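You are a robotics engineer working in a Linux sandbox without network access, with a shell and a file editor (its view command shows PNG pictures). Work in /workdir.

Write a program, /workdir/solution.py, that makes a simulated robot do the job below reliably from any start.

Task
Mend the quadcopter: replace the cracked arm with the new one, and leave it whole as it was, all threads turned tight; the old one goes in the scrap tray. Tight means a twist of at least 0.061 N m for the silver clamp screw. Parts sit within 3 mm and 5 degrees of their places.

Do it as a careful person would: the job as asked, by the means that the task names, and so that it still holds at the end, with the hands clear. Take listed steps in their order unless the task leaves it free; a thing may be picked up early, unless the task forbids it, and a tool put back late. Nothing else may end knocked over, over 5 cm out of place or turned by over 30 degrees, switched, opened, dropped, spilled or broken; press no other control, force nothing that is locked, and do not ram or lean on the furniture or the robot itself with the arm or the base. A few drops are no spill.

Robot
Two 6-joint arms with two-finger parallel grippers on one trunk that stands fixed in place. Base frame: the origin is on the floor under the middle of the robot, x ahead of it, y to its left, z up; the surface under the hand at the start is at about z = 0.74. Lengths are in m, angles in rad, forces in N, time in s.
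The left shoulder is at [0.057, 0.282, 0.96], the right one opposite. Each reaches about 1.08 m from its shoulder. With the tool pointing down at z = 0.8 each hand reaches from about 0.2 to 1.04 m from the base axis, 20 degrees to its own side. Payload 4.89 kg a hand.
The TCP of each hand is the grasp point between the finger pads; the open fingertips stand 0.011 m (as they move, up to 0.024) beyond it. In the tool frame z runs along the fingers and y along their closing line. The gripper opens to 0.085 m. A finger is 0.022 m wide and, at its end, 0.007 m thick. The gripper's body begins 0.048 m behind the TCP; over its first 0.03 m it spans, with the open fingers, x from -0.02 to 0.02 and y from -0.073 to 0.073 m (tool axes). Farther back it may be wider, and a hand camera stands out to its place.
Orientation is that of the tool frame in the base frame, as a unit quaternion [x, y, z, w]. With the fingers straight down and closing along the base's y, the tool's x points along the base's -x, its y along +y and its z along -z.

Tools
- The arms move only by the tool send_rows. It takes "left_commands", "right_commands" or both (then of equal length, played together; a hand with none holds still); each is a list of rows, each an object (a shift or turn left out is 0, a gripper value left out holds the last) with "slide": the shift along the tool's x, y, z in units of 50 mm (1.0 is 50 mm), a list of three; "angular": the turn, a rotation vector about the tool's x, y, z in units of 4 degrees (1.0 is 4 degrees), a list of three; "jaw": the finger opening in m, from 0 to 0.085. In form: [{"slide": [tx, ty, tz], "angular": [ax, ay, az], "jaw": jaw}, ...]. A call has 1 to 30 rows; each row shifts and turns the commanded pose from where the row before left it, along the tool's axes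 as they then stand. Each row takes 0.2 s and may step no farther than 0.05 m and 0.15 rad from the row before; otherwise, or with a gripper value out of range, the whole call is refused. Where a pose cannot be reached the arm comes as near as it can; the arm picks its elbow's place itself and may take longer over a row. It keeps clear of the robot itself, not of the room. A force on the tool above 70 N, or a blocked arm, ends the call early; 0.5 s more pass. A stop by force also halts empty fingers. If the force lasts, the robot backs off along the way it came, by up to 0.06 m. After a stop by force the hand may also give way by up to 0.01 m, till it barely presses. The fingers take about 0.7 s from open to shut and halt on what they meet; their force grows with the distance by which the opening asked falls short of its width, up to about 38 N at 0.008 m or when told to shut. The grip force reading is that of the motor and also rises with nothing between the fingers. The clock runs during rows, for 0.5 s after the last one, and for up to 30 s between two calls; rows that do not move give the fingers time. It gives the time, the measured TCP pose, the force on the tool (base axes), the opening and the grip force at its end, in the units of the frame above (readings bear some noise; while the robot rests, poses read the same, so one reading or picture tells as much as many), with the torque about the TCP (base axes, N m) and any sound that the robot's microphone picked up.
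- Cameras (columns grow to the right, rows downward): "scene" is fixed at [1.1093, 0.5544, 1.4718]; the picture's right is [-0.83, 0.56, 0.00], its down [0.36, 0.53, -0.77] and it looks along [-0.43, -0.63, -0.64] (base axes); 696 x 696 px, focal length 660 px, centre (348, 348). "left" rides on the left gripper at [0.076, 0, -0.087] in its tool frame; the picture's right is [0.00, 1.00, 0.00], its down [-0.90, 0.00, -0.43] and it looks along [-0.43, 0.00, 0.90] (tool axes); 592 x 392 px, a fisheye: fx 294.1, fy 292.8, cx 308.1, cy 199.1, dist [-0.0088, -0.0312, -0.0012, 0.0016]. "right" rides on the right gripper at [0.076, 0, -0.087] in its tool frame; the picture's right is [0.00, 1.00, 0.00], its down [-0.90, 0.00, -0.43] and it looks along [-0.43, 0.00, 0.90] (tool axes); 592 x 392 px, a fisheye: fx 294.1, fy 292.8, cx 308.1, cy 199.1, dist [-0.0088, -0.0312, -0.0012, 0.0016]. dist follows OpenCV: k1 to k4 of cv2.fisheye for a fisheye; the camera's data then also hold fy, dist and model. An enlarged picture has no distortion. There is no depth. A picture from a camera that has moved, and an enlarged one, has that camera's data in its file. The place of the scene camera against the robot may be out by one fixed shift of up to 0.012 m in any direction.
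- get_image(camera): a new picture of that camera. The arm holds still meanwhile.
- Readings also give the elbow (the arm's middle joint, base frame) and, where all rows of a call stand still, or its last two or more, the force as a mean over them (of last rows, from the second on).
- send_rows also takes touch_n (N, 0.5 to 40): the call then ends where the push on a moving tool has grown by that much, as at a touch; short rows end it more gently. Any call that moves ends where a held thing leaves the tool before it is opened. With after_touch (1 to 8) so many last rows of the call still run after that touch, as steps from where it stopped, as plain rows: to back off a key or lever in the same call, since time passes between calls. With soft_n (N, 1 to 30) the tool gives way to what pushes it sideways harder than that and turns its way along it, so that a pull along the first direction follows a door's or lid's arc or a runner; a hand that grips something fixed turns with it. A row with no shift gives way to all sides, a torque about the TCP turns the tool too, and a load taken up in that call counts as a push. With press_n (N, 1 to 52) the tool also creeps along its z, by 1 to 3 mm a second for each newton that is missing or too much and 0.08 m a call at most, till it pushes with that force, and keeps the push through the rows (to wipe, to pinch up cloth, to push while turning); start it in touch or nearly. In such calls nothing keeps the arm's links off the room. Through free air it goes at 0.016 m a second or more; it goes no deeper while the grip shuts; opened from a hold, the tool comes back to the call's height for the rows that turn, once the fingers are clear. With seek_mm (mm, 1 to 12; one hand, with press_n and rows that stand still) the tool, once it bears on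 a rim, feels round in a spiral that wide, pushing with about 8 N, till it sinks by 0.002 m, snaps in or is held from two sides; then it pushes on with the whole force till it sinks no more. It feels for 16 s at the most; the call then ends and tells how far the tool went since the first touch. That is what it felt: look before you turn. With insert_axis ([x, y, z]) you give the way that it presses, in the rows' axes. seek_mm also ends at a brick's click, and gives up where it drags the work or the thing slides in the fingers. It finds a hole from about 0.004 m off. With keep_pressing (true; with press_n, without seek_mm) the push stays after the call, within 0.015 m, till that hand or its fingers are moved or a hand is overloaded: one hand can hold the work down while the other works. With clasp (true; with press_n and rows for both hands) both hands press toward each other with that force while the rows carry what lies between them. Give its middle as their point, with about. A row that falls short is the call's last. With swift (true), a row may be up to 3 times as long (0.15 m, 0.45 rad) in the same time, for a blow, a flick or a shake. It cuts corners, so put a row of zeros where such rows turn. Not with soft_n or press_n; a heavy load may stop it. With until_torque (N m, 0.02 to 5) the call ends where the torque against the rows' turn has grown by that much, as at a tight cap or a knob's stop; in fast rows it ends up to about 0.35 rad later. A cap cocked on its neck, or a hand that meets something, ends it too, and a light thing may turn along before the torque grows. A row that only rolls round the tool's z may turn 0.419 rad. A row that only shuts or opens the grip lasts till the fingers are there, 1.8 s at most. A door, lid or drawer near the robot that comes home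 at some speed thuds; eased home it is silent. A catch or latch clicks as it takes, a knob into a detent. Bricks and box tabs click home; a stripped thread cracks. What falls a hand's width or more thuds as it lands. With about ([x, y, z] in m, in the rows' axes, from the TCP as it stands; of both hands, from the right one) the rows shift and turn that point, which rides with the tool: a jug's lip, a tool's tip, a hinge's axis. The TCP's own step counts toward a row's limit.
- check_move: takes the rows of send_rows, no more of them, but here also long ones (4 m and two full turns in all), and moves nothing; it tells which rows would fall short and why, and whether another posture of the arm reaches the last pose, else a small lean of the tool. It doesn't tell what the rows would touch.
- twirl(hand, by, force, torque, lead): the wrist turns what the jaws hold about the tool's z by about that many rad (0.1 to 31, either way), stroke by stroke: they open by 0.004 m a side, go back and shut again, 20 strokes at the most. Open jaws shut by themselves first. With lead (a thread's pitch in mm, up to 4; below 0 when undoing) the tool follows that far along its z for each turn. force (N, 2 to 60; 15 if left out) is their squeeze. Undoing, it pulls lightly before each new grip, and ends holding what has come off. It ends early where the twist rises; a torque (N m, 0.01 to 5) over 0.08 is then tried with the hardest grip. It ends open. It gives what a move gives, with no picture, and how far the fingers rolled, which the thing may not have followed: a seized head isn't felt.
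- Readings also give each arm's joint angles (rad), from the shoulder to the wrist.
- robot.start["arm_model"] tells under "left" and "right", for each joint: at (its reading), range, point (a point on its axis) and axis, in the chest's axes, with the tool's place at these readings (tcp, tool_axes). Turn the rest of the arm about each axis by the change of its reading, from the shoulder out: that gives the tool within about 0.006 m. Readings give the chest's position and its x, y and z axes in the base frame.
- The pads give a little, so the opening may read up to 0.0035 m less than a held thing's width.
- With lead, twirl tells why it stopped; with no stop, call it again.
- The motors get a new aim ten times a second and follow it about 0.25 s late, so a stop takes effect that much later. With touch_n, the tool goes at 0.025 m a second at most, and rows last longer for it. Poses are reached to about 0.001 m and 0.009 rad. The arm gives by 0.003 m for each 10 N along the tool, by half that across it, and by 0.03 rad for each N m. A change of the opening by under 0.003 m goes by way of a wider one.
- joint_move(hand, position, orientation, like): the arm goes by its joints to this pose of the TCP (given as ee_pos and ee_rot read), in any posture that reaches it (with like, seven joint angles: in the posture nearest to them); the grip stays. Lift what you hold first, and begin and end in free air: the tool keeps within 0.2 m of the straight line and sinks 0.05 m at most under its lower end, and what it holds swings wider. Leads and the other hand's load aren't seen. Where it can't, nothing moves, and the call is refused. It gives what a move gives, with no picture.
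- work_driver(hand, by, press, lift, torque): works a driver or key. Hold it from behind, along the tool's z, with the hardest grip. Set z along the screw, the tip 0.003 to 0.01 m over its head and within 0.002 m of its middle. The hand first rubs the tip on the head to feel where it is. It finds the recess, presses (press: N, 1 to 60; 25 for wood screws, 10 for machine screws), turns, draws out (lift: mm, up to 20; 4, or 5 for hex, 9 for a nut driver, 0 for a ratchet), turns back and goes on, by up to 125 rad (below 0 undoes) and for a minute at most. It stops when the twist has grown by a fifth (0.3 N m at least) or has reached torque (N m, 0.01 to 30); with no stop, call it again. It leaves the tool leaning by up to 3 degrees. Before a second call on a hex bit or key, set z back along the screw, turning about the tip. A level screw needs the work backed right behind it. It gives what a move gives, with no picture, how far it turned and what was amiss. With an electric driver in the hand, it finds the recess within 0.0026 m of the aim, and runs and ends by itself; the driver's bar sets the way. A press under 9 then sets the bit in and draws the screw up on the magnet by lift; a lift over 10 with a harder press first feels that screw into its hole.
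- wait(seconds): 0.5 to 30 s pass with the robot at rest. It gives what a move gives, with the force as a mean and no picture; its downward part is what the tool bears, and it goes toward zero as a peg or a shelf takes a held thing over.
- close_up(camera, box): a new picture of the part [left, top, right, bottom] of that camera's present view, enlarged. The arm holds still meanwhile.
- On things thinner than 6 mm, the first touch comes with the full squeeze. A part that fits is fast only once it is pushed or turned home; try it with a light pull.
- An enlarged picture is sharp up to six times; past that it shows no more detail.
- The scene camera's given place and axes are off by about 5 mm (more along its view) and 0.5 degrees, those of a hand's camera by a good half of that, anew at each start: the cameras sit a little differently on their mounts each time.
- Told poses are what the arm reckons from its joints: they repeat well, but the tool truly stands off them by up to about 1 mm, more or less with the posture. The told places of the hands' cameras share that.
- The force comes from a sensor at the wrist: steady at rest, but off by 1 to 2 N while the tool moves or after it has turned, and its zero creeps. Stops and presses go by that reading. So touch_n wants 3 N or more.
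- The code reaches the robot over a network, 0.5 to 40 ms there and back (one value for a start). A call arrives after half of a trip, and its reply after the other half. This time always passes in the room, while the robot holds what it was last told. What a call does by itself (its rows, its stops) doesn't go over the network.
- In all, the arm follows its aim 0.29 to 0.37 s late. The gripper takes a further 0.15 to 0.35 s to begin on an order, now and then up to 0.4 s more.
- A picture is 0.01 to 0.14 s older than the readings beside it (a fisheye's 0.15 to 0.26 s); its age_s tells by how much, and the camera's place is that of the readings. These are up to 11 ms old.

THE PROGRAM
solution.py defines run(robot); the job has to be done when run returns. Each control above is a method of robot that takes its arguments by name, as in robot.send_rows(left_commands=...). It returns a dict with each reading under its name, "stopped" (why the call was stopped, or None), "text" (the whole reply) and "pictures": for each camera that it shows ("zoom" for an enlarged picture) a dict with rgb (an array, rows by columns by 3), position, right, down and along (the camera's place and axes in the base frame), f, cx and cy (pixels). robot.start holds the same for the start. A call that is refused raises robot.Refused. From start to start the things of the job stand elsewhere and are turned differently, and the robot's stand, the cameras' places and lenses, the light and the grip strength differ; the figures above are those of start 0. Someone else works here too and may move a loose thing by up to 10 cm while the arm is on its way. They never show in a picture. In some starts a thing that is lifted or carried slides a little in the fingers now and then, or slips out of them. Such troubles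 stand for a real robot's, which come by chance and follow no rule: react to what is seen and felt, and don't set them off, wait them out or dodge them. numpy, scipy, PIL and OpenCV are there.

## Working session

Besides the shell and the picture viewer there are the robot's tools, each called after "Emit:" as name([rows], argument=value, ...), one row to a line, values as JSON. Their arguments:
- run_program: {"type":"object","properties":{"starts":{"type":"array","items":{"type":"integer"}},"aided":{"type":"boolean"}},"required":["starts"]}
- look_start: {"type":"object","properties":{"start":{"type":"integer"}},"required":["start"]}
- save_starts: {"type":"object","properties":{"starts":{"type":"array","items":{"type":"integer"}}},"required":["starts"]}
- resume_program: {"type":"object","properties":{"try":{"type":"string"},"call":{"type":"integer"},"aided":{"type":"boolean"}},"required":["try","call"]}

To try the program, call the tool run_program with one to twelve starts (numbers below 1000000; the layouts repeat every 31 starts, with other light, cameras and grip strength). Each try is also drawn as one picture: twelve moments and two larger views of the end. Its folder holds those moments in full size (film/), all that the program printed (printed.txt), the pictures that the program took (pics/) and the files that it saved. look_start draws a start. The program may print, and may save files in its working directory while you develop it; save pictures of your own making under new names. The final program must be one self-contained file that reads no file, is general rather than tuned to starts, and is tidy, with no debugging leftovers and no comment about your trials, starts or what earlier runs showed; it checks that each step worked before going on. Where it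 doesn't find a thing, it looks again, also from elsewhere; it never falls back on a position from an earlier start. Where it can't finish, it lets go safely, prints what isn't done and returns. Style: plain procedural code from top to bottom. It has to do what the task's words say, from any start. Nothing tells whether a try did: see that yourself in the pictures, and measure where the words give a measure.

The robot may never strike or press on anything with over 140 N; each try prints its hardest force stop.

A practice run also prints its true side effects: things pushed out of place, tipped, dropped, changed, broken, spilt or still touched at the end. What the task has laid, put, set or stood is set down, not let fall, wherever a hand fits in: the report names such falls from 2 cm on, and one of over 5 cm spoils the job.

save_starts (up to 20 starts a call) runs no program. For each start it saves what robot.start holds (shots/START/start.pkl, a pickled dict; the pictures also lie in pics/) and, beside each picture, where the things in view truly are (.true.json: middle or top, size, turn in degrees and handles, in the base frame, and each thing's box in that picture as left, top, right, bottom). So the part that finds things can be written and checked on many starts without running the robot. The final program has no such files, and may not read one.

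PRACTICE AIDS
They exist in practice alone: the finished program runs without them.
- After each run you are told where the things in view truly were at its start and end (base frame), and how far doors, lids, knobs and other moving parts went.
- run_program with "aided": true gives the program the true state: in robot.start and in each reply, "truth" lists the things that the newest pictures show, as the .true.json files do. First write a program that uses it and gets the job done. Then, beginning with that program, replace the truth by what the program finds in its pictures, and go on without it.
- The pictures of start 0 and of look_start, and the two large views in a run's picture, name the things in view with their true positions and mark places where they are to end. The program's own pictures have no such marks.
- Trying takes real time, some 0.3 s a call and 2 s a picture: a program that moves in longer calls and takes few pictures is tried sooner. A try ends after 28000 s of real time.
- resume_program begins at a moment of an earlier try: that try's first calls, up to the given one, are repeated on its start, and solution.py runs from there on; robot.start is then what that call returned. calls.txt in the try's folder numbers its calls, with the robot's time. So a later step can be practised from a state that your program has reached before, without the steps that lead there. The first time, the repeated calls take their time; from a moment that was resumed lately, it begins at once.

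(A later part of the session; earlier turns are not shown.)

View /workdir/dev/ov0.png

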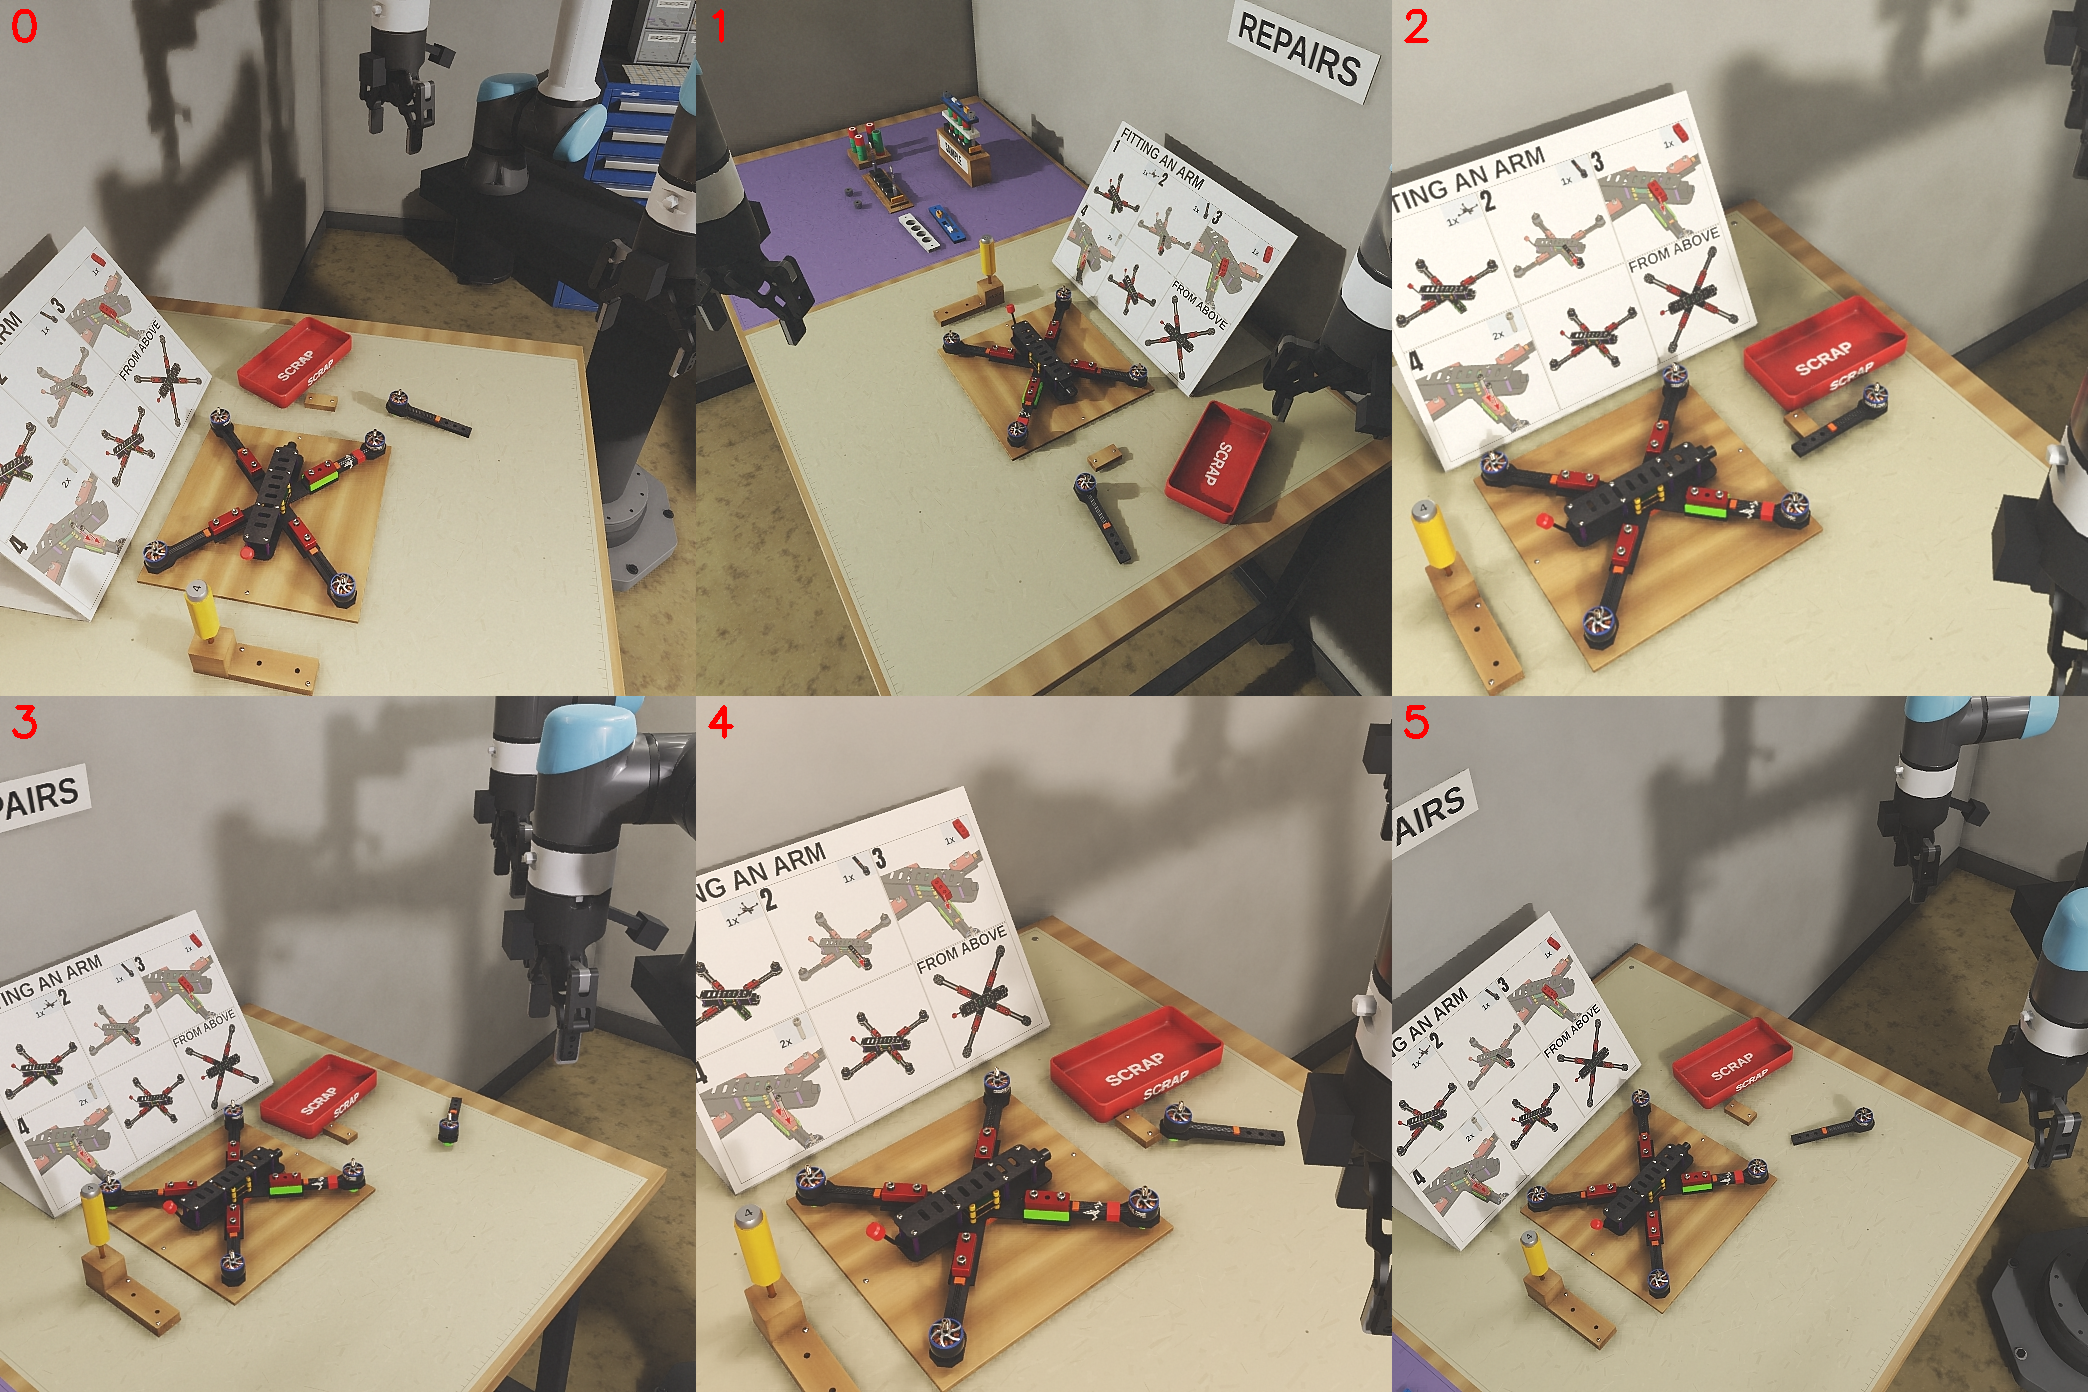

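View /workdir/dev/ov1.png

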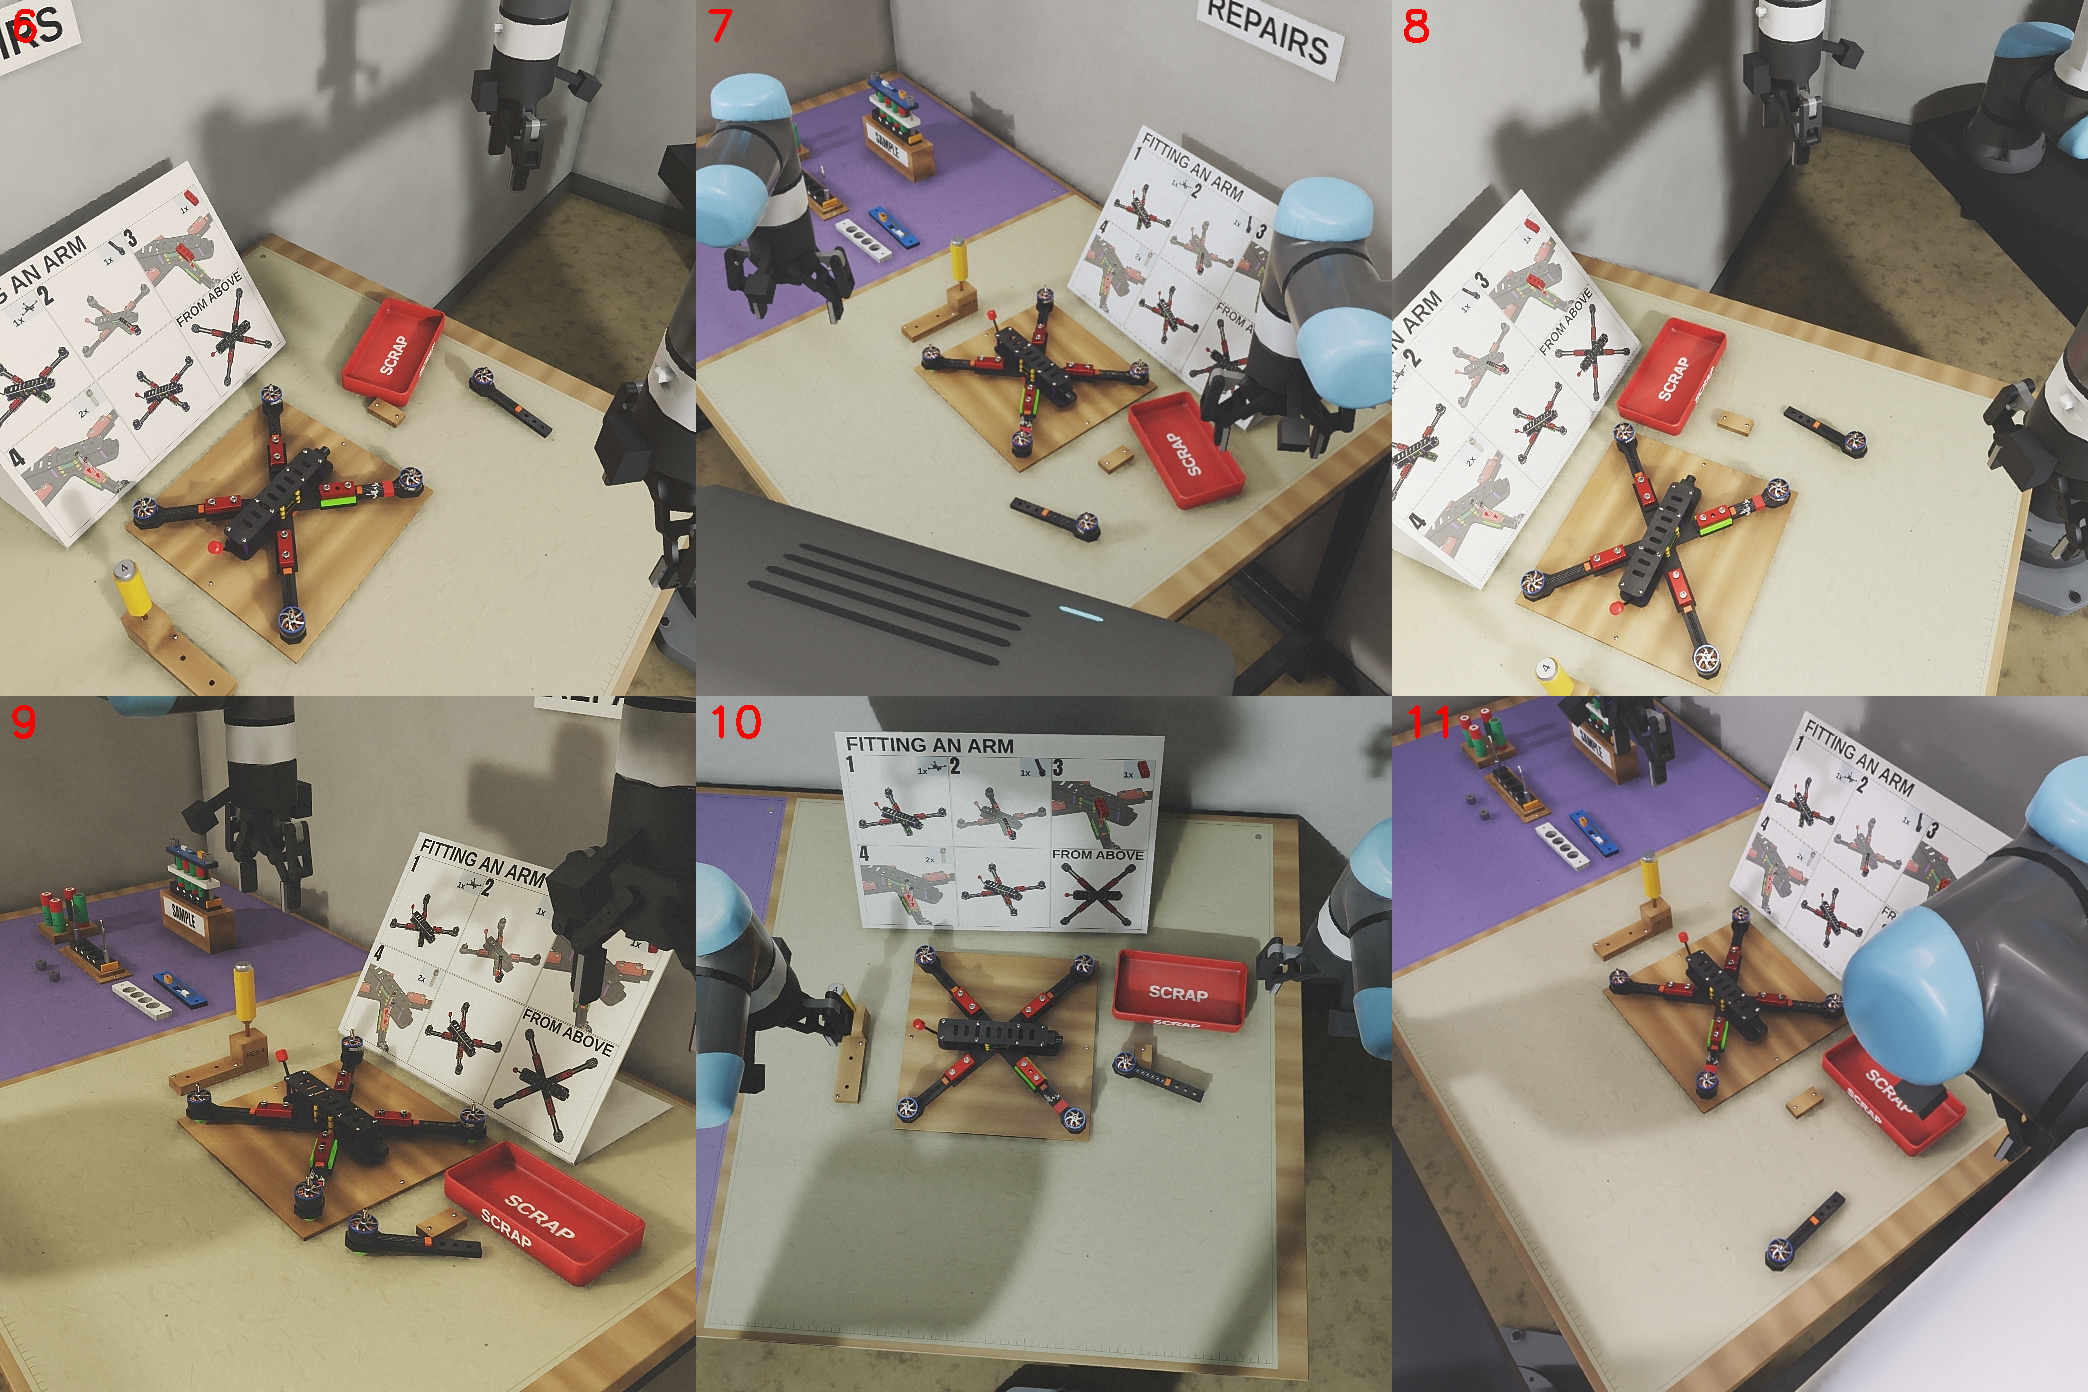

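```bash
cd /workdir; cat > dev/base.py <<'E'
import numpy as np, cv2, pickle
from scipy.spatial.transform import Rotation as Rot
S={}
def down(yaw):
    # tool pointing down; yaw = heading (rad) of the direction away from the camera (-tool x)
    return Rot.from_euler('z',yaw).as_matrix()@np.diag([-1.,1,-1])
def pose(h):
    r=S['last']; return np.array(r[h+'_ee_pos']),Rot.from_quat(r[h+'_ee_rot']).as_matrix()
def call(name,**k):
    r=getattr(S['robot'],name)(**k)
    if 'left_ee_pos' in r: S['last']=r
    return r
def rows_to(p0,R0,p1,R1,step=0.045,turn=0.14,jaw=None):
    rv=Rot.from_matrix(R0.T@R1).as_rotvec()
    n=int(max(1,np.ceil(np.linalg.norm(p1-p0)/step),np.ceil(np.linalg.norm(rv)/turn)))
    out=[];R=R0
    for i in range(n):
        row={'slide':(R.T@(p1-p0)/n/0.05).tolist(),'angular':(rv/n/np.radians(4)).tolist()}
        if jaw is not None: row['jaw']=jaw
        out.append(row); R=R@Rot.from_rotvec(rv/n).as_matrix()
    return out
def move(h,p,R=None,step=0.045,jaw=None,**k):
    p0,R0=pose(h)
    if R is None: R=R0
    rows=rows_to(p0,R0,np.array(p,float),R,step,jaw=jaw)
    for i in range(0,len(rows),30):
        r=call('send_rows',**{h+'_commands':rows[i:i+30]},**k)
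        if r['stopped']: print('STOP',r['stopped']);break
    q,Q=pose(h)
    print('move',h,np.round(p,4),'err mm',np.round((q-p)*1e3,2),'deg',np.round(np.degrees(Rot.from_matrix(Q@R.T).as_rotvec()),2),'F',r[h+'_ft_force'],'w',r[h+'_width'],'t',r['clock'])
    return r
def keep(name,r):
    pickle.dump({k:v for k,v in r.items()},open(name+'.pkl','wb'))
E
cat dev/base.py > solution.py; cat >> solution.py <<'E'
def run(robot):
    S['robot']=robot;S['last']=robot.start
    r=robot.close_up(camera='scene',box=[130,20,480,250]); print(r['text']); print({k:(v if k!='rgb' else v.shape) for k,v in r['pictures']['zoom'].items()}, list(r.keys()))
    r=robot.close_up(camera='scene',box=[280,330,400,450]); print({k:(v if k!='rgb' else v.shape) for k,v in r['pictures']['zoom'].items()})
    c=np.array([0.644,0.071,0.775])
    for i,(p,yaw) in enumerate([(c+[-0.02,-0.02,0.09],-45),(c+[0,0,0.07],45),((0.66,0.325,0.92),-90),((0.64,0.325,0.82),0)]):
        if i==2: move('left',pose('left')[0]+[0,0,0.1])
        r=move('left',p,down(np.radians(yaw)))
        print(r['text'], list(r['pictures'].keys()))
        r=call('get_image',camera='left'); keep(f'L{i}',r)
        r=call('close_up',camera='left',box=[188,79,428,319]); keep(f'Z{i}',r)
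        print({k:(v if k!='rgb' else v.shape) for k,v in r['pictures']['zoom'].items()})
    move('left',(0.6,0.35,1.0))
    for i,(p,yaw) in enumerate([((0.66,-0.1,0.87),0),((0.66,-0.1,0.87),90)]):
        r=move('right',p,down(np.radians(yaw)))
        r=call('get_image',camera='right'); keep(f'R{i}',r)
        r=call('close_up',camera='right',box=[188,79,428,319]); keep(f'RZ{i}',r)
        print(r.get('truth'))
E
```

```text
(no output)
```

Emit:
run_program(starts=[10], aided=true)

```text
start 10: the program ran to its end; ended at 21 s after 22 calls; force stops 0; side effects: none; picture: runs/003_start10/film.png
truly, at the start (base frame, m): new arm middle [0.65, -0.105, 0.766], turned 71.0 degrees; red arm clamp middle [0.644, 0.071, 0.769], turned -135.0 degrees; silver clamp screw middle [0.653, 0.08, 0.766], turned -90.0 degrees; silver clamp screw middle [0.635, 0.062, 0.766], turned -90.0 degrees; cracked arm middle [0.615, 0.042, 0.772], turned -135.0 degrees; scrap tray top [0.784, -0.132, 0.744], turned -93.0 degrees; yellow hex driver middle [0.703, 0.325, 0.815], turned -90.0 degrees; scrap tray middle [0.784, -0.132, 0.755], turned -93.0 degrees; long-range quadcopter middle [0.693, 0.12, 0.778], turned -90.0 degrees
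truly, at the end (base frame, m): new arm middle [0.65, -0.105, 0.766], turned 71.0 degrees; red arm clamp middle [0.644, 0.071, 0.769], turned -135.0 degrees; silver clamp screw middle [0.653, 0.08, 0.766], turned -90.0 degrees; silver clamp screw middle [0.635, 0.062, 0.766], turned -90.0 degrees; cracked arm middle [0.615, 0.042, 0.772], turned -135.0 degrees; scrap tray top [0.784, -0.132, 0.744], turned -93.0 degrees; scrap tray middle [0.784, -0.132, 0.755], turned -93.0 degrees; yellow hex driver middle [0.705, 0.323, 0.815], turned -68.0 degrees; long-range quadcopter middle [0.693, 0.12, 0.778], turned -90.0 degrees; white cell collar middle [0.673, 0.595, 0.744], turned -87.0 degrees; leaflet middle [0.963, 0.131, 0.873], turned -88.0 degrees; contact board middle [0.738, 0.595, 0.749], turned 88.0 degrees
.705, 0.323, 0.815], 'size': [0.026, 0.023, 0.143], 'yaw': -68.0, 'tilt': 3, 'foot_top_z': [0.743, 0.888]}, {'name': 'long-range quadcopter', 'centre': [0.693, 0.12, 0.778], 'size': [0.257, 0.257, 0.064], 'yaw': -90.0, 'tilt': 0, 'foot_top_z': [0.746, 0.81]}, {'name': 'white cell collar', 'centre': [0.673, 0.595, 0.744], 'size': [0.142, 0.028, 0.009], 'yaw': -87.0, 'tilt': 0, 'foot_top_z': [0.74, 0.749]}, {'name': 'leaflet', 'centre': [0.963, 0.131, 0.873], 'size': [0.42, 0.193, 0.265], 'yaw': -88.0, 'tilt': 0, 'foot_top_z': [0.74, 1.005]}, {'name': 'contact board', 'centre': [0.738, 0.595, 0.749], 'size': [0.142, 0.028, 0.018], 'yaw': 88.0, 'tilt': 0, 'foot_top_z': [0.74, 0.758]}]
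move right [ 0.66 -0.1   0.87] err mm [ 0.3 -0.3  0.5] deg [ 0.16 -0.16  0.  ] F [-1.5, 1.9, 1.7] w 0.0851 t 20.8
[{'name': 'new arm', 'centre': [0.65, -0.105, 0.766], 'size': [0.132, 0.028, 0.052], 'yaw': 71.0, 'tilt': 0, 'foot_top_z': [0.74, 0.792]}, {'name': 'red arm clamp', 'centre': [0.644, 0.071, 0.769], 'size': [0.042, 0.016, 0.011], 'yaw': -135.0, 'tilt': 0, 'foot_top_z': [0.764, 0.775]}, {'name': 'silver clamp screw', 'centre': [0.653, 0.08, 0.766], 'size': [0.008, 0.008, 0.027], 'yaw': -90.0, 'tilt': 0, 'foot_top_z': [0.753, 0.78]}, {'name': 'silver clamp screw', 'centre': [0.635, 0.062, 0.766], 'size': [0.008, 0.008, 0.027], 'yaw': -90.0, 'tilt': 0, 'foot_top_z': [0.753, 0.78]}, {'name': 'cracked arm', 'centre': [0.615, 0.042, 0.772], 'size': [0.132, 0.028, 0.052], 'yaw': -135.0, 'tilt': 0, 'foot_top_z': [0.746, 0.798]}, {'name': 'scrap tray', 'top': [0.784, -0.132, 0.744], 'size': [0.176, 0.092], 'yaw': -93.0}, {'name': 'scrap tray', 'centre': [0.784, -0.132, 0.755], 'size': [0.185, 0.1, 0.03], 'yaw': -93.0, 'tilt': 0, 'foot_top_z': [0.74, 0.77]}, {'name': 'yellow hex driver', 'centre': [0.705, 0.323, 0.815], 'size': [0.026, 0.023, 0.143], 'yaw': -68.0, 'tilt': 3, 'foot_top_z': [0.743, 0.888]}, {'name': 'long-range quadcopter', 'centre': [0.693, 0.12, 0.778], 'size': [0.257, 0.257, 0.064], 'yaw': -90.0, 'tilt': 0, 'foot_top_z': [0.746, 0.81]}, {'name': 'white cell collar', 'centre': [0.673, 0.595, 0.744], 'size': [0.142, 0.028, 0.009], 'yaw': -87.0, 'tilt': 0, 'foot_top_z': [0.74, 0.749]}, {'name': 'leaflet', 'centre': [0.963, 0.131, 0.873], 'size': [0.42, 0.193, 0.265], 'yaw': -88.0, 'tilt': 0, 'foot_top_z': [0.74, 1.005]}, {'name': 'contact board', 'centre': [0.738, 0.595, 0.749], 'size': [0.142, 0.028, 0.018], 'yaw': 88.0, 'tilt': 0, 'foot_top_z': [0.74, 0.758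]}]
```

```bash
cd /workdir/runs/003_start10; ls . pics film; cat calls.txt | cut -c1-200; cut -c1-420 printed.txt | head -70
```

```text
.:
L0.pkl
L1.pkl
L2.pkl
L3.pkl
R0.pkl
R1.pkl
RZ0.pkl
RZ1.pkl
Z0.pkl
Z1.pkl
Z2.pkl
Z3.pkl
calls.txt
film
film.png
pics
printed.txt
solution.py

film:
00_0s.png
01_0s.png
02_6s.png
03_6s.png
04_6s.png
05_11s.png
06_11s.png
07_18s.png
08_18s.png
09_18s.png
10_21s.png
11_21s.png

pics:
000_left.json
000_left.png
000_right.json
000_right.png
000_scene.json
000_scene.png
001_zoom.json
001_zoom.png
002_zoom.json
002_zoom.png
004_left.json
004_left.png
005_zoom.json
005_zoom.png
008_left.json
008_left.png
009_zoom.json
009_zoom.png
013_left.json
013_left.png
014_zoom.json
014_zoom.png
016_left.json
016_left.png
017_zoom.json
017_zoom.png
021_right.json
021_right.png
022_zoom.json
022_zoom.png
024_right.json
024_right.png
025_zoom.json
025_zoom.png
1 0.0 s close_up
2 0.1 s close_up
3 2.4 s send_rows
4 2.4 s get_image
5 2.4 s close_up
6 5.7 s send_rows
7 5.7 s get_image
8 5.7 s close_up
9 7.0 s send_rows
10 11.0 s send_rows
11 11.1 s get_image
12 11.1 s close_up
13 14.2 s send_rows
14 14.2 s get_image
15 14.2 s close_up
16 15.9 s send_rows
17 17.7 s send_rows
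18 17.7 s get_image
19 17.8 s close_up
20 20.8 s send_rows
21 20.8 s get_image
22 20.9 s close_up
1.99 times; it has an f, cx and cy of its own
{'position': array([0.2589, 0.0139, 2.0289]), 'right': array([ 0.0706, -0.9975,  0.    ]), 'down': array([-0.9455, -0.0669, -0.3187]), 'along': array([ 0.3179,  0.0225, -0.9478]), 'f': 1901.3, 'cx': 433.5, 'cy': 692.0, 'age_s': 0.1, 'rgb': (696, 696, 3)} ['stopped', 'text', '1.99 times; it has an f, cx and cy of its own', 'truth', 'pictures']
{'position': array([0.2589, 0.0139, 2.0289]), 'right': array([ 0.0706, -0.9975,  0.    ]), 'down': array([-0.9455, -0.0669, -0.3187]), 'along': array([ 0.3179,  0.0225, -0.9478]), 'f': 5545.5, 'cx': 394.4, 'cy': 104.4, 'age_s': 0.073, 'rgb': (696, 696, 3)}
move left [0.624 0.051 0.865] err mm [-0.7 -0.4  0. ] deg [0.26 0.02 0.08] F [0.6, -0.2, 2.8] w 0.0851 t 2.4
clock: 2.4
left_ee_pos: [0.6233, 0.0506, 0.865]
left_ee_rot: [0.382, 0.924, 0.002, -0.001]
left_ft_force: [0.6, -0.2, 2.8]
left_ft_torque: [-0.01, 0.08, 0.0]
left_width: 0.0851
left_finger_force: 0.0
left_joint angles: [0.38, 0.572, 0.0, 1.564, 2.133, 1.574, -0.401]
left_elbow: [0.2709, 0.328, 1.3168]
right_ee_pos: [0.6818, -0.2493, 1.0405]
right_ee_rot: [0.0, 1.0, 0.0, -0.001]
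right_ft_force: [0.0, -0.2, 0.0]
right_ft_torque: [0.02, 0.0, 0.0]
right_width: 0.0851
right_finger_force: 0.0
right_joint angles: [0.059, 0.353, 0.0, 1.415, 1.766, 1.571, 0.059]
right_elbow: [0.206, -0.4041, 1.3591]
left joints allow a turn about the tool's z of: [2.618, -3.316]
chest position: [-0.0001, -0.0, 0.9601]
chest axes: [[1.0, -0.0001, 0.0001], [0.0001, 1.0, 0.0], [-0.0001, 0.0, 1.0]] []
{'position': array([0.5694, 0.1038, 0.953 ]), 'right': array([ 7.071e-01,  7.071e-01, -1.000e-04]), 'down': array([ 0.6391, -0.639 ,  0.428 ]), 'along': array([ 0.3026, -0.3026, -0.9038]), 'f': 634.3, 'cx': 296.1, 'cy': 296.1, 'age_s': 0.206, 'rgb': (592, 592, 3)}
move left [0.644 0.071 0.845] err mm [ 0.7  0.5 -0.4] deg [-0.17 -0.19  0.03] F [0.0, 1.3, -3.2] w 0.0851 t 5.7
clock: 5.7
left_ee_pos: [0.6447, 0.0715, 0.8446]
left_ee_rot: [-0.383, 0.924, -0.002, 0.001]
left_ft_force: [0.0, 1.3, -3.2]
left_ft_torque: [-0.19, 0.01, -0.01]
left_width: 0.0851
left_finger_force: 0.1
left_joint angles: [0.339, 0.609, 0.0, 1.564, 2.176, 1.569, 1.124]
left_elbow: [0.2871, 0.333, 1.3079]
right_ee_pos: [0.682, -0.2492, 1.0404]
right_ee_rot: [0.0, 1.0, 0.001, -0.001]
right_ft_force: [-0.1, -0.5, 0.1]
right_ft_torque: [0.06, -0.03, 0.01]
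right_width: 0.0851
right_finger_force: 0.0
right_joint angles: [0.059, 0.353, 0.0, 1.415, 1.766, 1.569, 0.059]
right_elbow: [0.206, -0.4041, 1.3591]
left joints allow a turn about the tool's z of: [4.189, -1.92]
chest position: [0.0, 0.0001, 0.9601]
chest axes: [[1.0, 0.0, 0.0], [0.0, 1.0, 0.0], [0.0, 0.0, 1.0]] []
{'position': array([0.5905, 0.0174, 0.9325]), 'right': array([-0.7062,  0.7079, -0.005 ]), 'down': array([0.6383, 0.6397, 0.4282]), 'along': array([ 0.3064,  0.2992, -0.9037]), 'f': 634.3, 'cx': 296.1, 'cy': 296.1, 'age_s': 0.188, 'rgb': (592, 592, 3)}
move left [0.6447 0.0715 0.9446] err mm [-0.1  0.2  0.1] deg [-0.15  0.06 -0.  ] F [-0.2, 1.1, -3.5] w 0.0851 t 7.0
move left [0.66  0.325 0.92 ] err mm [-0.1 -0.5  0. ] deg [-0.    0.32 -0.16] F [-0.1, -2.3, 5.6] w 0.0851 t 11.0
clock: 11.0
left_ee_pos: [0.6599, 0.3245, 0.92]
left_ee_rot: [0.708, 0.706, -0.002, -0.002]
left_ft_force: [-0.1, -2.3, 5.6]
left_ft_torque: [0.33, -0.06, -0.02]
left_width: 0.0851
left_finger_force: 0.0
left_joint angles: [-0.065, 0.368, 0.0, 1.719, 2.082, 1.573, -1.639]
left_elbow: [0.2133, 0.4229, 1.3559]
right_ee_pos: [0.6819, -0.2491, 1.0405]
right_ee_rot: [0.0, 1.0, 0.001, -0.001]
right_ft_force: [0.0, -0.2, 0.4]
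right_ft_torque: [0.03, 0.0, 0.0]
right_width: 0.0851
right_finger_force: 0.0
right_joint angles: [0.059, 0.353, 0.0, 1.415, 1.766, 1.569, 0.059]
right_elbow: [0.206, -0.4041, 1.3591]
left joints allow a turn about the tool's z of: [1.396, -4.538]
chest position: [0.0, 0.0001, 0.9601]
chest axes: [[1.0, 0.0, 0.0], [0.0, 1.0, 0.0], [0.0, 0.0, 1.0]] []
{'position': array([0.6605, 0.4   , 1.0077]), 'right': array([ 1.    , -0.0056, -0.0053]), 'down': array([-0.0028, -0.9023,  0.431 ]), 'along': array([-0.0072, -0.431 , -0.9023]), 'f': 634.3, 'cx': 296.1, 'cy': 296.1, 'age_s': 0.208, 'rgb': (592, 592, 3)}
```

```bash
cd /workdir; cat > dev/tile.py <<'E'
import sys, cv2, numpy as np
# tile.py out cols size files...
out,cols,size=sys.argv[1],int(sys.argv[2]),int(sys.argv[3])
ims=[]
for f in sys.argv[4:]:
    im=cv2.imread(f); s=size/im.shape[1]
    im=cv2.resize(im,None,fx=s,fy=s,interpolation=cv2.INTER_AREA if s<1 else cv2.INTER_CUBIC)
    p=f.split('/'); lab=(p[1][:16]+' ' if len(p)>2 else '')+p[-1][:-4]
    cv2.putText(im,lab,(4,14),0,0.45,(0,0,0),3);cv2.putText(im,lab,(4,14),0,0.45,(0,255,255),1)
    ims.append(im)
rows=[]
for k in range(0,len(ims),cols):
    r=ims[k:k+cols]; h=max(i.shape[0] for i in r)
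    row=np.zeros((h,size*cols,3),np.uint8)
    for j,i in enumerate(r): row[:i.shape[0],j*size:j*size+min(size,i.shape[1])]=i[:,:size]
    rows.append(row)
cv2.imwrite(out,np.vstack(rows))
E
P=runs/003_start10/pics; python3 dev/tile.py dev/t.png 3 660 $P/001_zoom.png $P/005_zoom.png $P/009_zoom.png $P/014_zoom.png $P/022_zoom.png $P/025_zoom.png;  python3 dev/tile.py dev/t2.png 3 592 $P/004_left.png $P/008_left.png $P/013_left.png $P/016_left.png $P/021_right.png $P/024_right.png
```

```text
(no output)
```

View /workdir/dev/t.png

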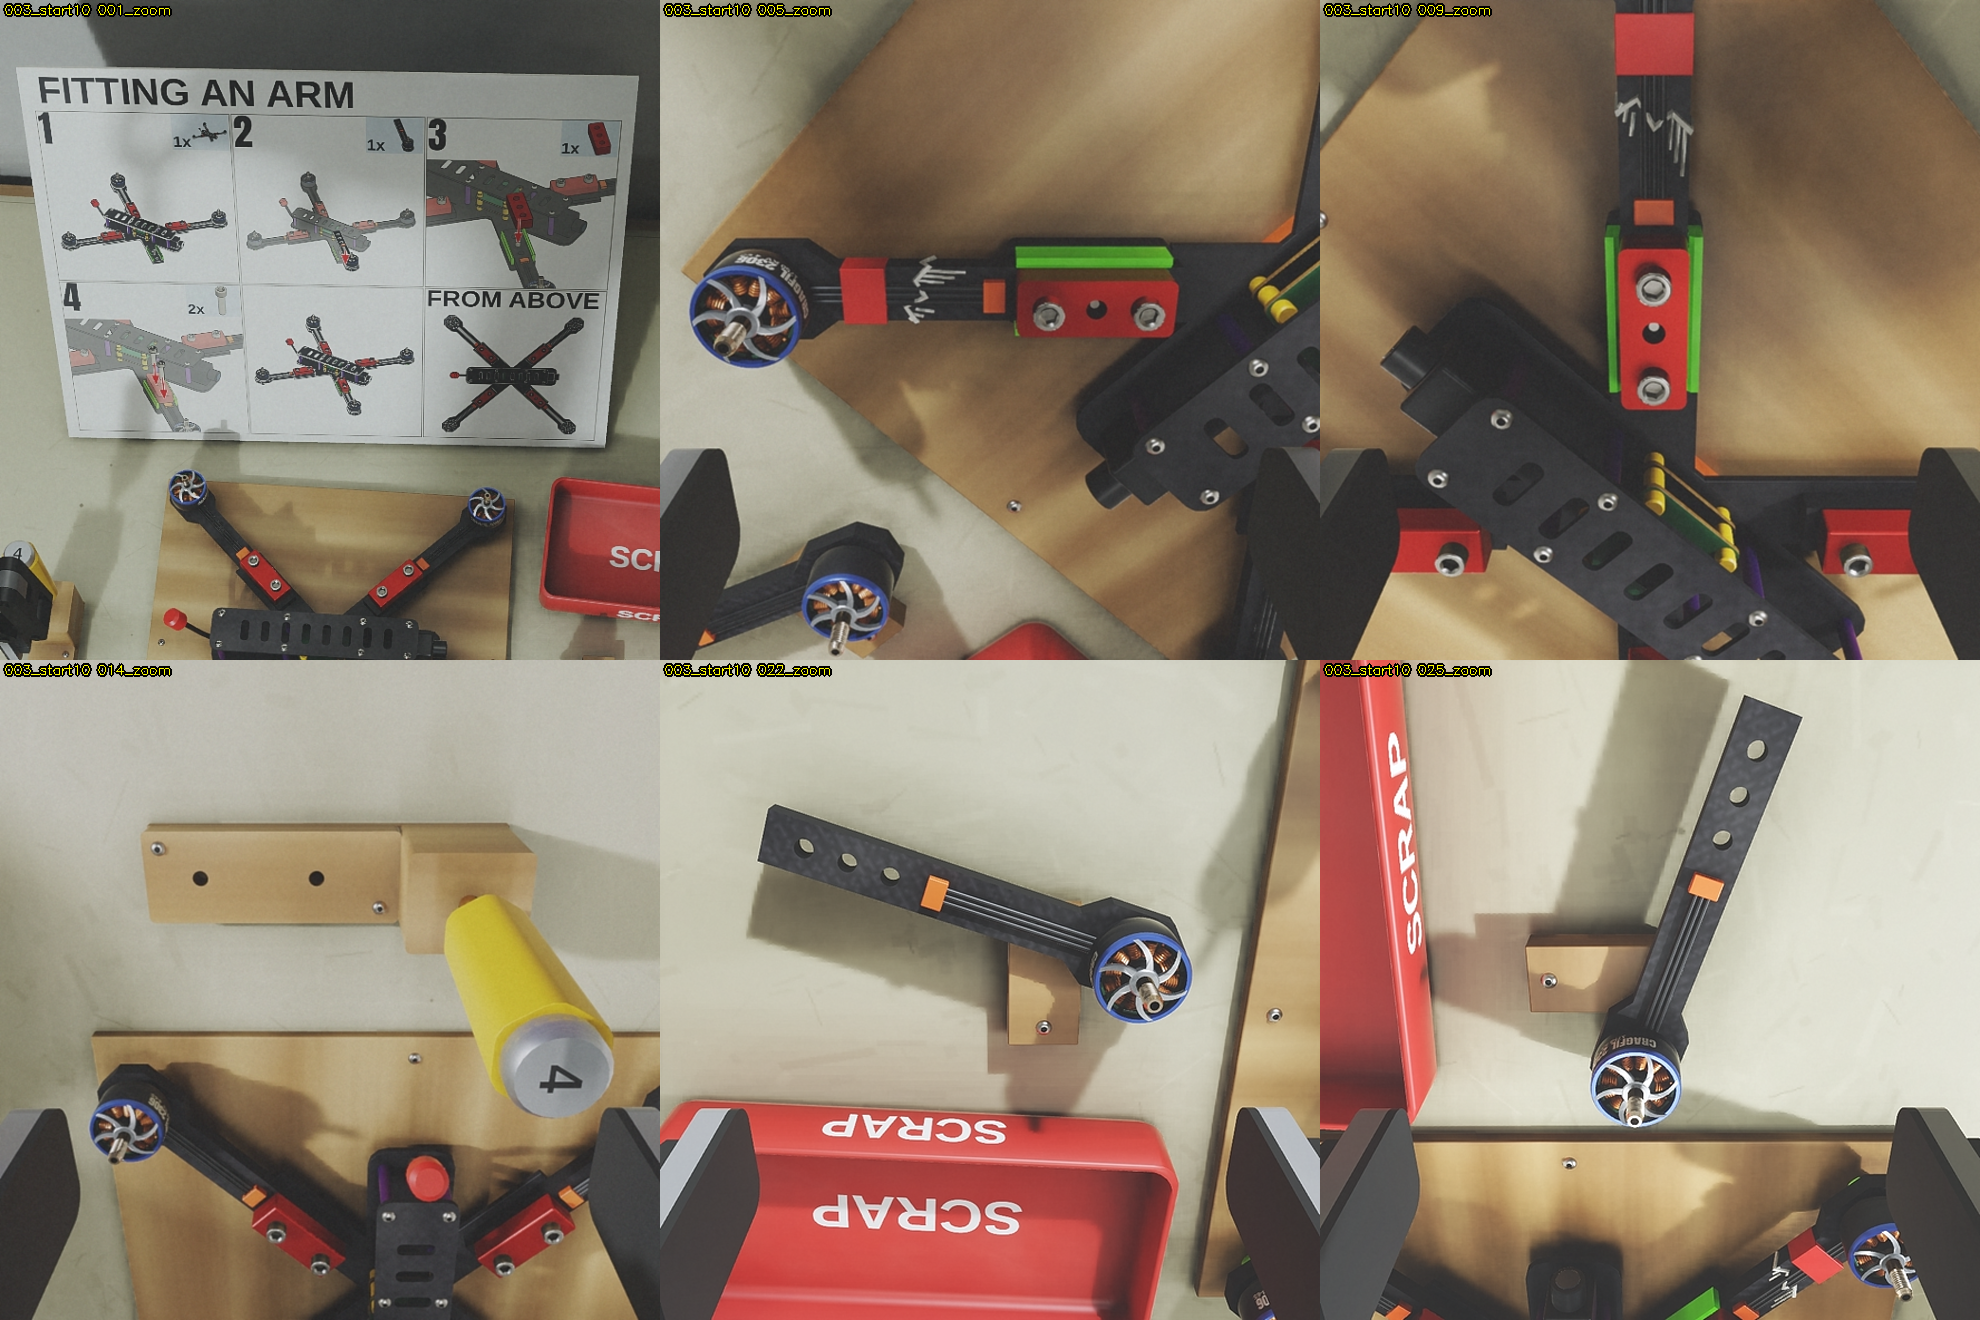

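View /workdir/dev/t2.png

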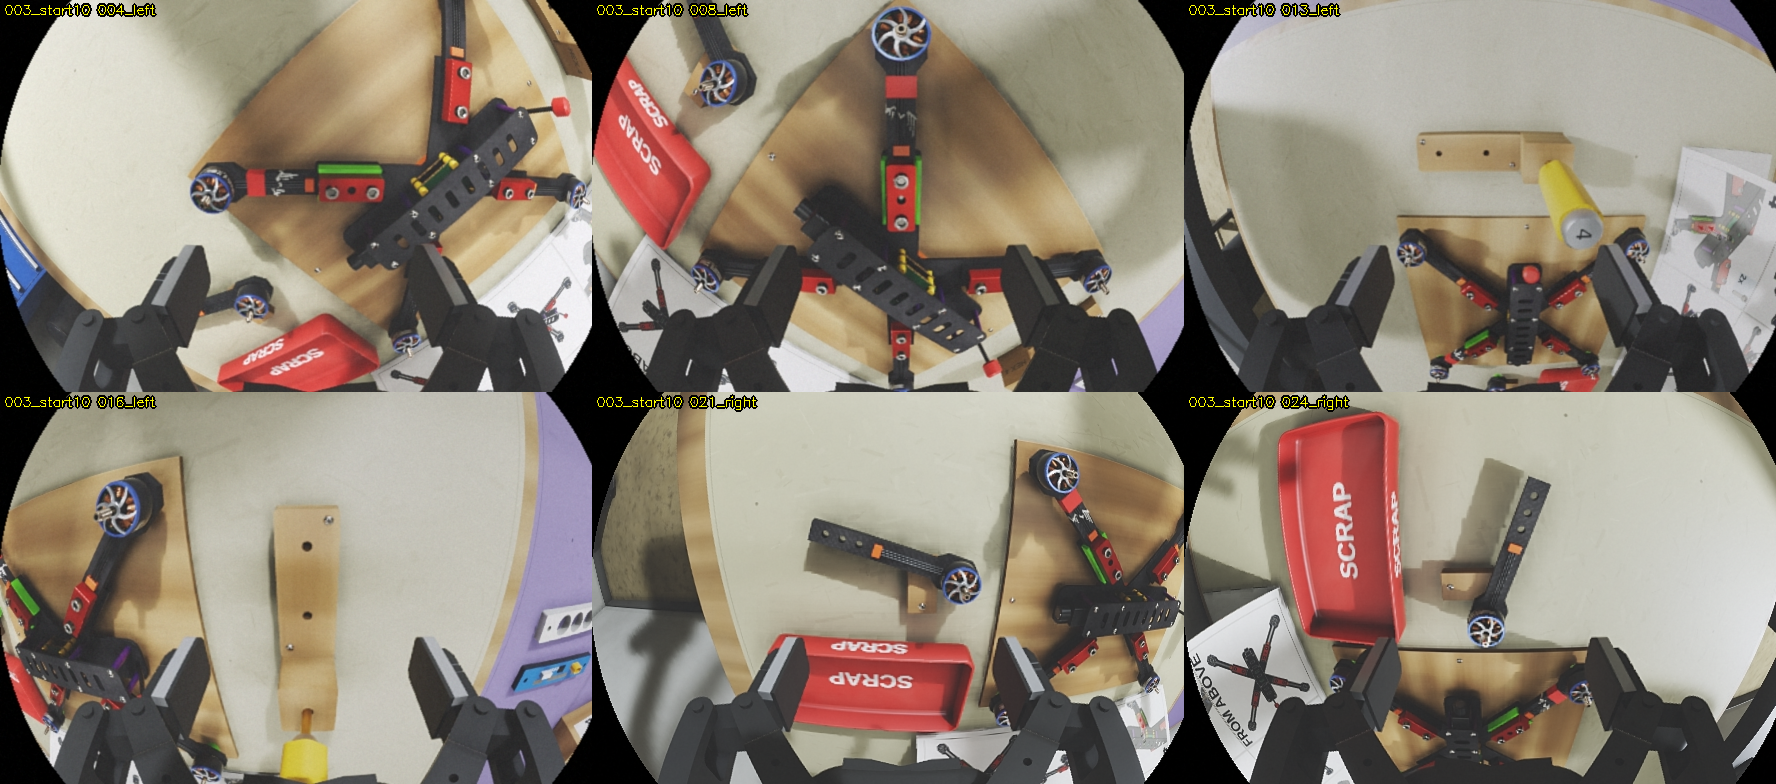

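```bash
cd /workdir; cat >> dev/base.py <<'E'
def brief(tag,r,h='left'):
    extra=[l for l in r['text'].split('\n') if not l.startswith(('left_','right_','chest','clock'))]
    print(tag,'t',r['clock'],'p',r[h+'_ee_pos'],'q',r[h+'_ee_rot'],'F',r[h+'_ft_force'],'T',r[h+'_ft_torque'],'w',r[h+'_width'],'g',r[h+'_finger_force'],'j6',r[h+'_joint angles'][-1],'| stopped:',r['stopped'],extra)
def still(h,n=1,jaw=None,**k):
    row={} if jaw is None else {'jaw':jaw}
    row['slide']=[0,0,0]
    return call('send_rows',**{h+'_commands':[row]*n},**k)
E
cat dev/base.py > solution.py; cat >> solution.py <<'E'
def run(robot):
    S['robot']=robot;S['last']=robot.start
    s=np.array([0.635,0.062,0.78])
    R=down(np.radians(45))
    brief('a',move('left',s+[0,0,0.06],R,jaw=0.0))
    for i in range(3): brief('still',still('left',2))
    brief('wait',call('wait',seconds=1))
    brief('a',move('left',s+[0,0,0.035],R))
    for i in range(2): brief('still',still('left',2))
    call('close_up',camera='left',box=[248,190,368,310])
    brief('touch',move('left',s+[0,0,0.015],R,step=0.001,touch_n=3))
    for i in range(2): brief('still',still('left',2))
    call('close_up',camera='left',box=[248,190,368,310])
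    z=pose('left')[0][2]
    brief('up',move('left',[s[0],s[1],z+0.005],R))
    brief('open',still('left',3,jaw=0.018))
    brief('touch',move('left',s+[0,0,0.012],R,step=0.001,touch_n=3))
    for i in range(2): brief('still',still('left',2))
    z=pose('left')[0][2]
    brief('up',move('left',[s[0],s[1],z+0.0012],R))
    brief('still',still('left',2))
    call('close_up',camera='left',box=[248,190,368,310])
    brief('shut',still('left',3,jaw=0.0))
    call('close_up',camera='left',box=[248,190,368,310])
    r=call('twirl',hand='left',by=-6.28,force=30,lead=-0.8); brief('twirl',r)
    r=call('close_up',camera='left',box=[248,190,368,310]); print([t for t in r['truth'] if 'screw' in t['name']])
    r=call('get_image',camera='scene'); print([t for t in r['truth'] if 'screw' in t['name']])
E
```

```text
(no output)
```

Emit:
run_program(starts=[10], aided=true)

```text
start 10: the program ran to its end; ended at 55 s after 26 calls; force stops 0; side effects: none; picture: runs/004_start10/film.png
truly, at the start (base frame, m): new arm middle [0.65, -0.105, 0.766], turned 71.0 degrees; red arm clamp middle [0.644, 0.071, 0.769], turned -135.0 degrees; silver clamp screw middle [0.653, 0.08, 0.766], turned -90.0 degrees; silver clamp screw middle [0.635, 0.062, 0.766], turned -90.0 degrees; cracked arm middle [0.615, 0.042, 0.772], turned -135.0 degrees; scrap tray top [0.784, -0.132, 0.744], turned -93.0 degrees; yellow hex driver middle [0.703, 0.325, 0.815], turned -90.0 degrees; scrap tray middle [0.784, -0.132, 0.755], turned -93.0 degrees; long-range quadcopter middle [0.693, 0.12, 0.778], turned -90.0 degrees
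truly, at the end (base frame, m): new arm middle [0.65, -0.105, 0.766], turned 71.0 degrees; red arm clamp middle [0.644, 0.072, 0.769], turned -136.0 degrees; cracked arm middle [0.614, 0.043, 0.772], turned -136.0 degrees; scrap tray top [0.784, -0.132, 0.744], turned -93.0 degrees; long-range quadcopter middle [0.693, 0.12, 0.778], turned -91.0 degrees; scrap tray middle [0.784, -0.132, 0.755], turned -93.0 degrees; yellow hex driver middle [0.703, 0.325, 0.815], turned -90.0 degrees; leaflet middle [0.963, 0.131, 0.873], turned -88.0 degrees
 w 0.0179 g 0.0 j6 1.141 | stopped: None ["left joints allow a turn about the tool's z of: [4.189, -1.92]"]
move left [0.635 0.062 0.792] err mm [ 0.3  0.3 -0.3] deg [-0.15  0.06  0.03] F [-0.3, -0.4, 0.1] w 0.0179 t 22.3
touch t 22.3 p [0.6353, 0.0623, 0.7917] q [-0.383, 0.924, -0.001, -0.001] F [-0.3, -0.4, 0.1] T [0.05, -0.04, 0.02] w 0.0179 g 0.1 j6 1.141 | stopped: None ["left joints allow a turn about the tool's z of: [4.189, -1.92]"]
still t 23.4 p [0.6353, 0.0623, 0.7918] q [-0.383, 0.924, -0.002, 0.0] F [0.1, -0.4, 0.1] T [0.05, 0.02, 0.01] w 0.0179 g 0.0 j6 1.141 | stopped: None ["left joints allow a turn about the tool's z of: [4.189, -1.92]"]
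still t 24.4 p [0.6353, 0.0623, 0.7918] q [-0.383, 0.924, -0.002, 0.0] F [-0.2, -0.1, 0.1] T [0.01, -0.02, 0.01] w 0.0179 g 0.0 j6 1.141 | stopped: None ["left joints allow a turn about the tool's z of: [4.189, -1.92]"]
move left [0.635 0.062 0.793] err mm [-0.5 -0.2  0.5] deg [ 0.26 -0.02  0.03] F [0.0, 0.0, -0.1] w 0.0179 t 25.3
up t 25.3 p [0.6345, 0.0618, 0.7935] q [-0.383, 0.924, 0.002, 0.001] F [0.0, 0.0, -0.1] T [0.01, 0.01, 0.02] w 0.0179 g 0.1 j6 1.145 | stopped: None ["left joints allow a turn about the tool's z of: [4.189, -1.92]"]
still t 26.3 p [0.6346, 0.0619, 0.7936] q [-0.383, 0.924, 0.002, 0.001] F [-0.1, 0.2, -0.2] T [-0.02, 0.0, 0.01] w 0.0179 g 0.0 j6 1.145 | stopped: None ["left joints allow a turn about the tool's z of: [4.189, -1.92]"]
shut t 28.2 p [0.6347, 0.0617, 0.7937] q [-0.383, 0.924, 0.002, 0.001] F [0.5, -1.1, 0.3] T [0.07, 0.01, 0.0] w 0.016 g 41.3 j6 1.145 | stopped: None ["left joints allow a turn about the tool's z of: [4.189, -1.92]"]
twirl t 54.9 p [0.6387, 0.0403, 0.7917] q [0.9, -0.436, -0.001, -0.006] F [-0.2, 1.8, -4.0] T [-0.23, -0.02, 0.0] w 0.0 g 33.3 j6 2.63 | stopped: the grip shut on nothing ['fingers rolled: -0.995', 'strokes: 3', 'stopped: the grip shut on nothing']
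[{'name': 'silver clamp screw', 'centre': [0.653, 0.081, 0.766], 'size': [0.008, 0.008, 0.027], 'yaw': -91.0, 'tilt': 0, 'foot_top_z': [0.753, 0.78]}, {'name': 'silver clamp screw', 'centre': [0.634, 0.063, 0.766], 'size': [0.008, 0.008, 0.027], 'yaw': -91.0, 'tilt': 0, 'foot_top_z': [0.753, 0.78]}]
[{'name': 'silver clamp screw', 'centre': [0.653, 0.081, 0.766], 'size': [0.008, 0.008, 0.027], 'yaw': -91.0, 'tilt': 0, 'foot_top_z': [0.753, 0.78]}, {'name': 'silver clamp screw', 'centre': [0.634, 0.063, 0.766], 'size': [0.008, 0.008, 0.027], 'yaw': -91.0, 'tilt': 0, 'foot_top_z': [0.753, 0.78]}]
```

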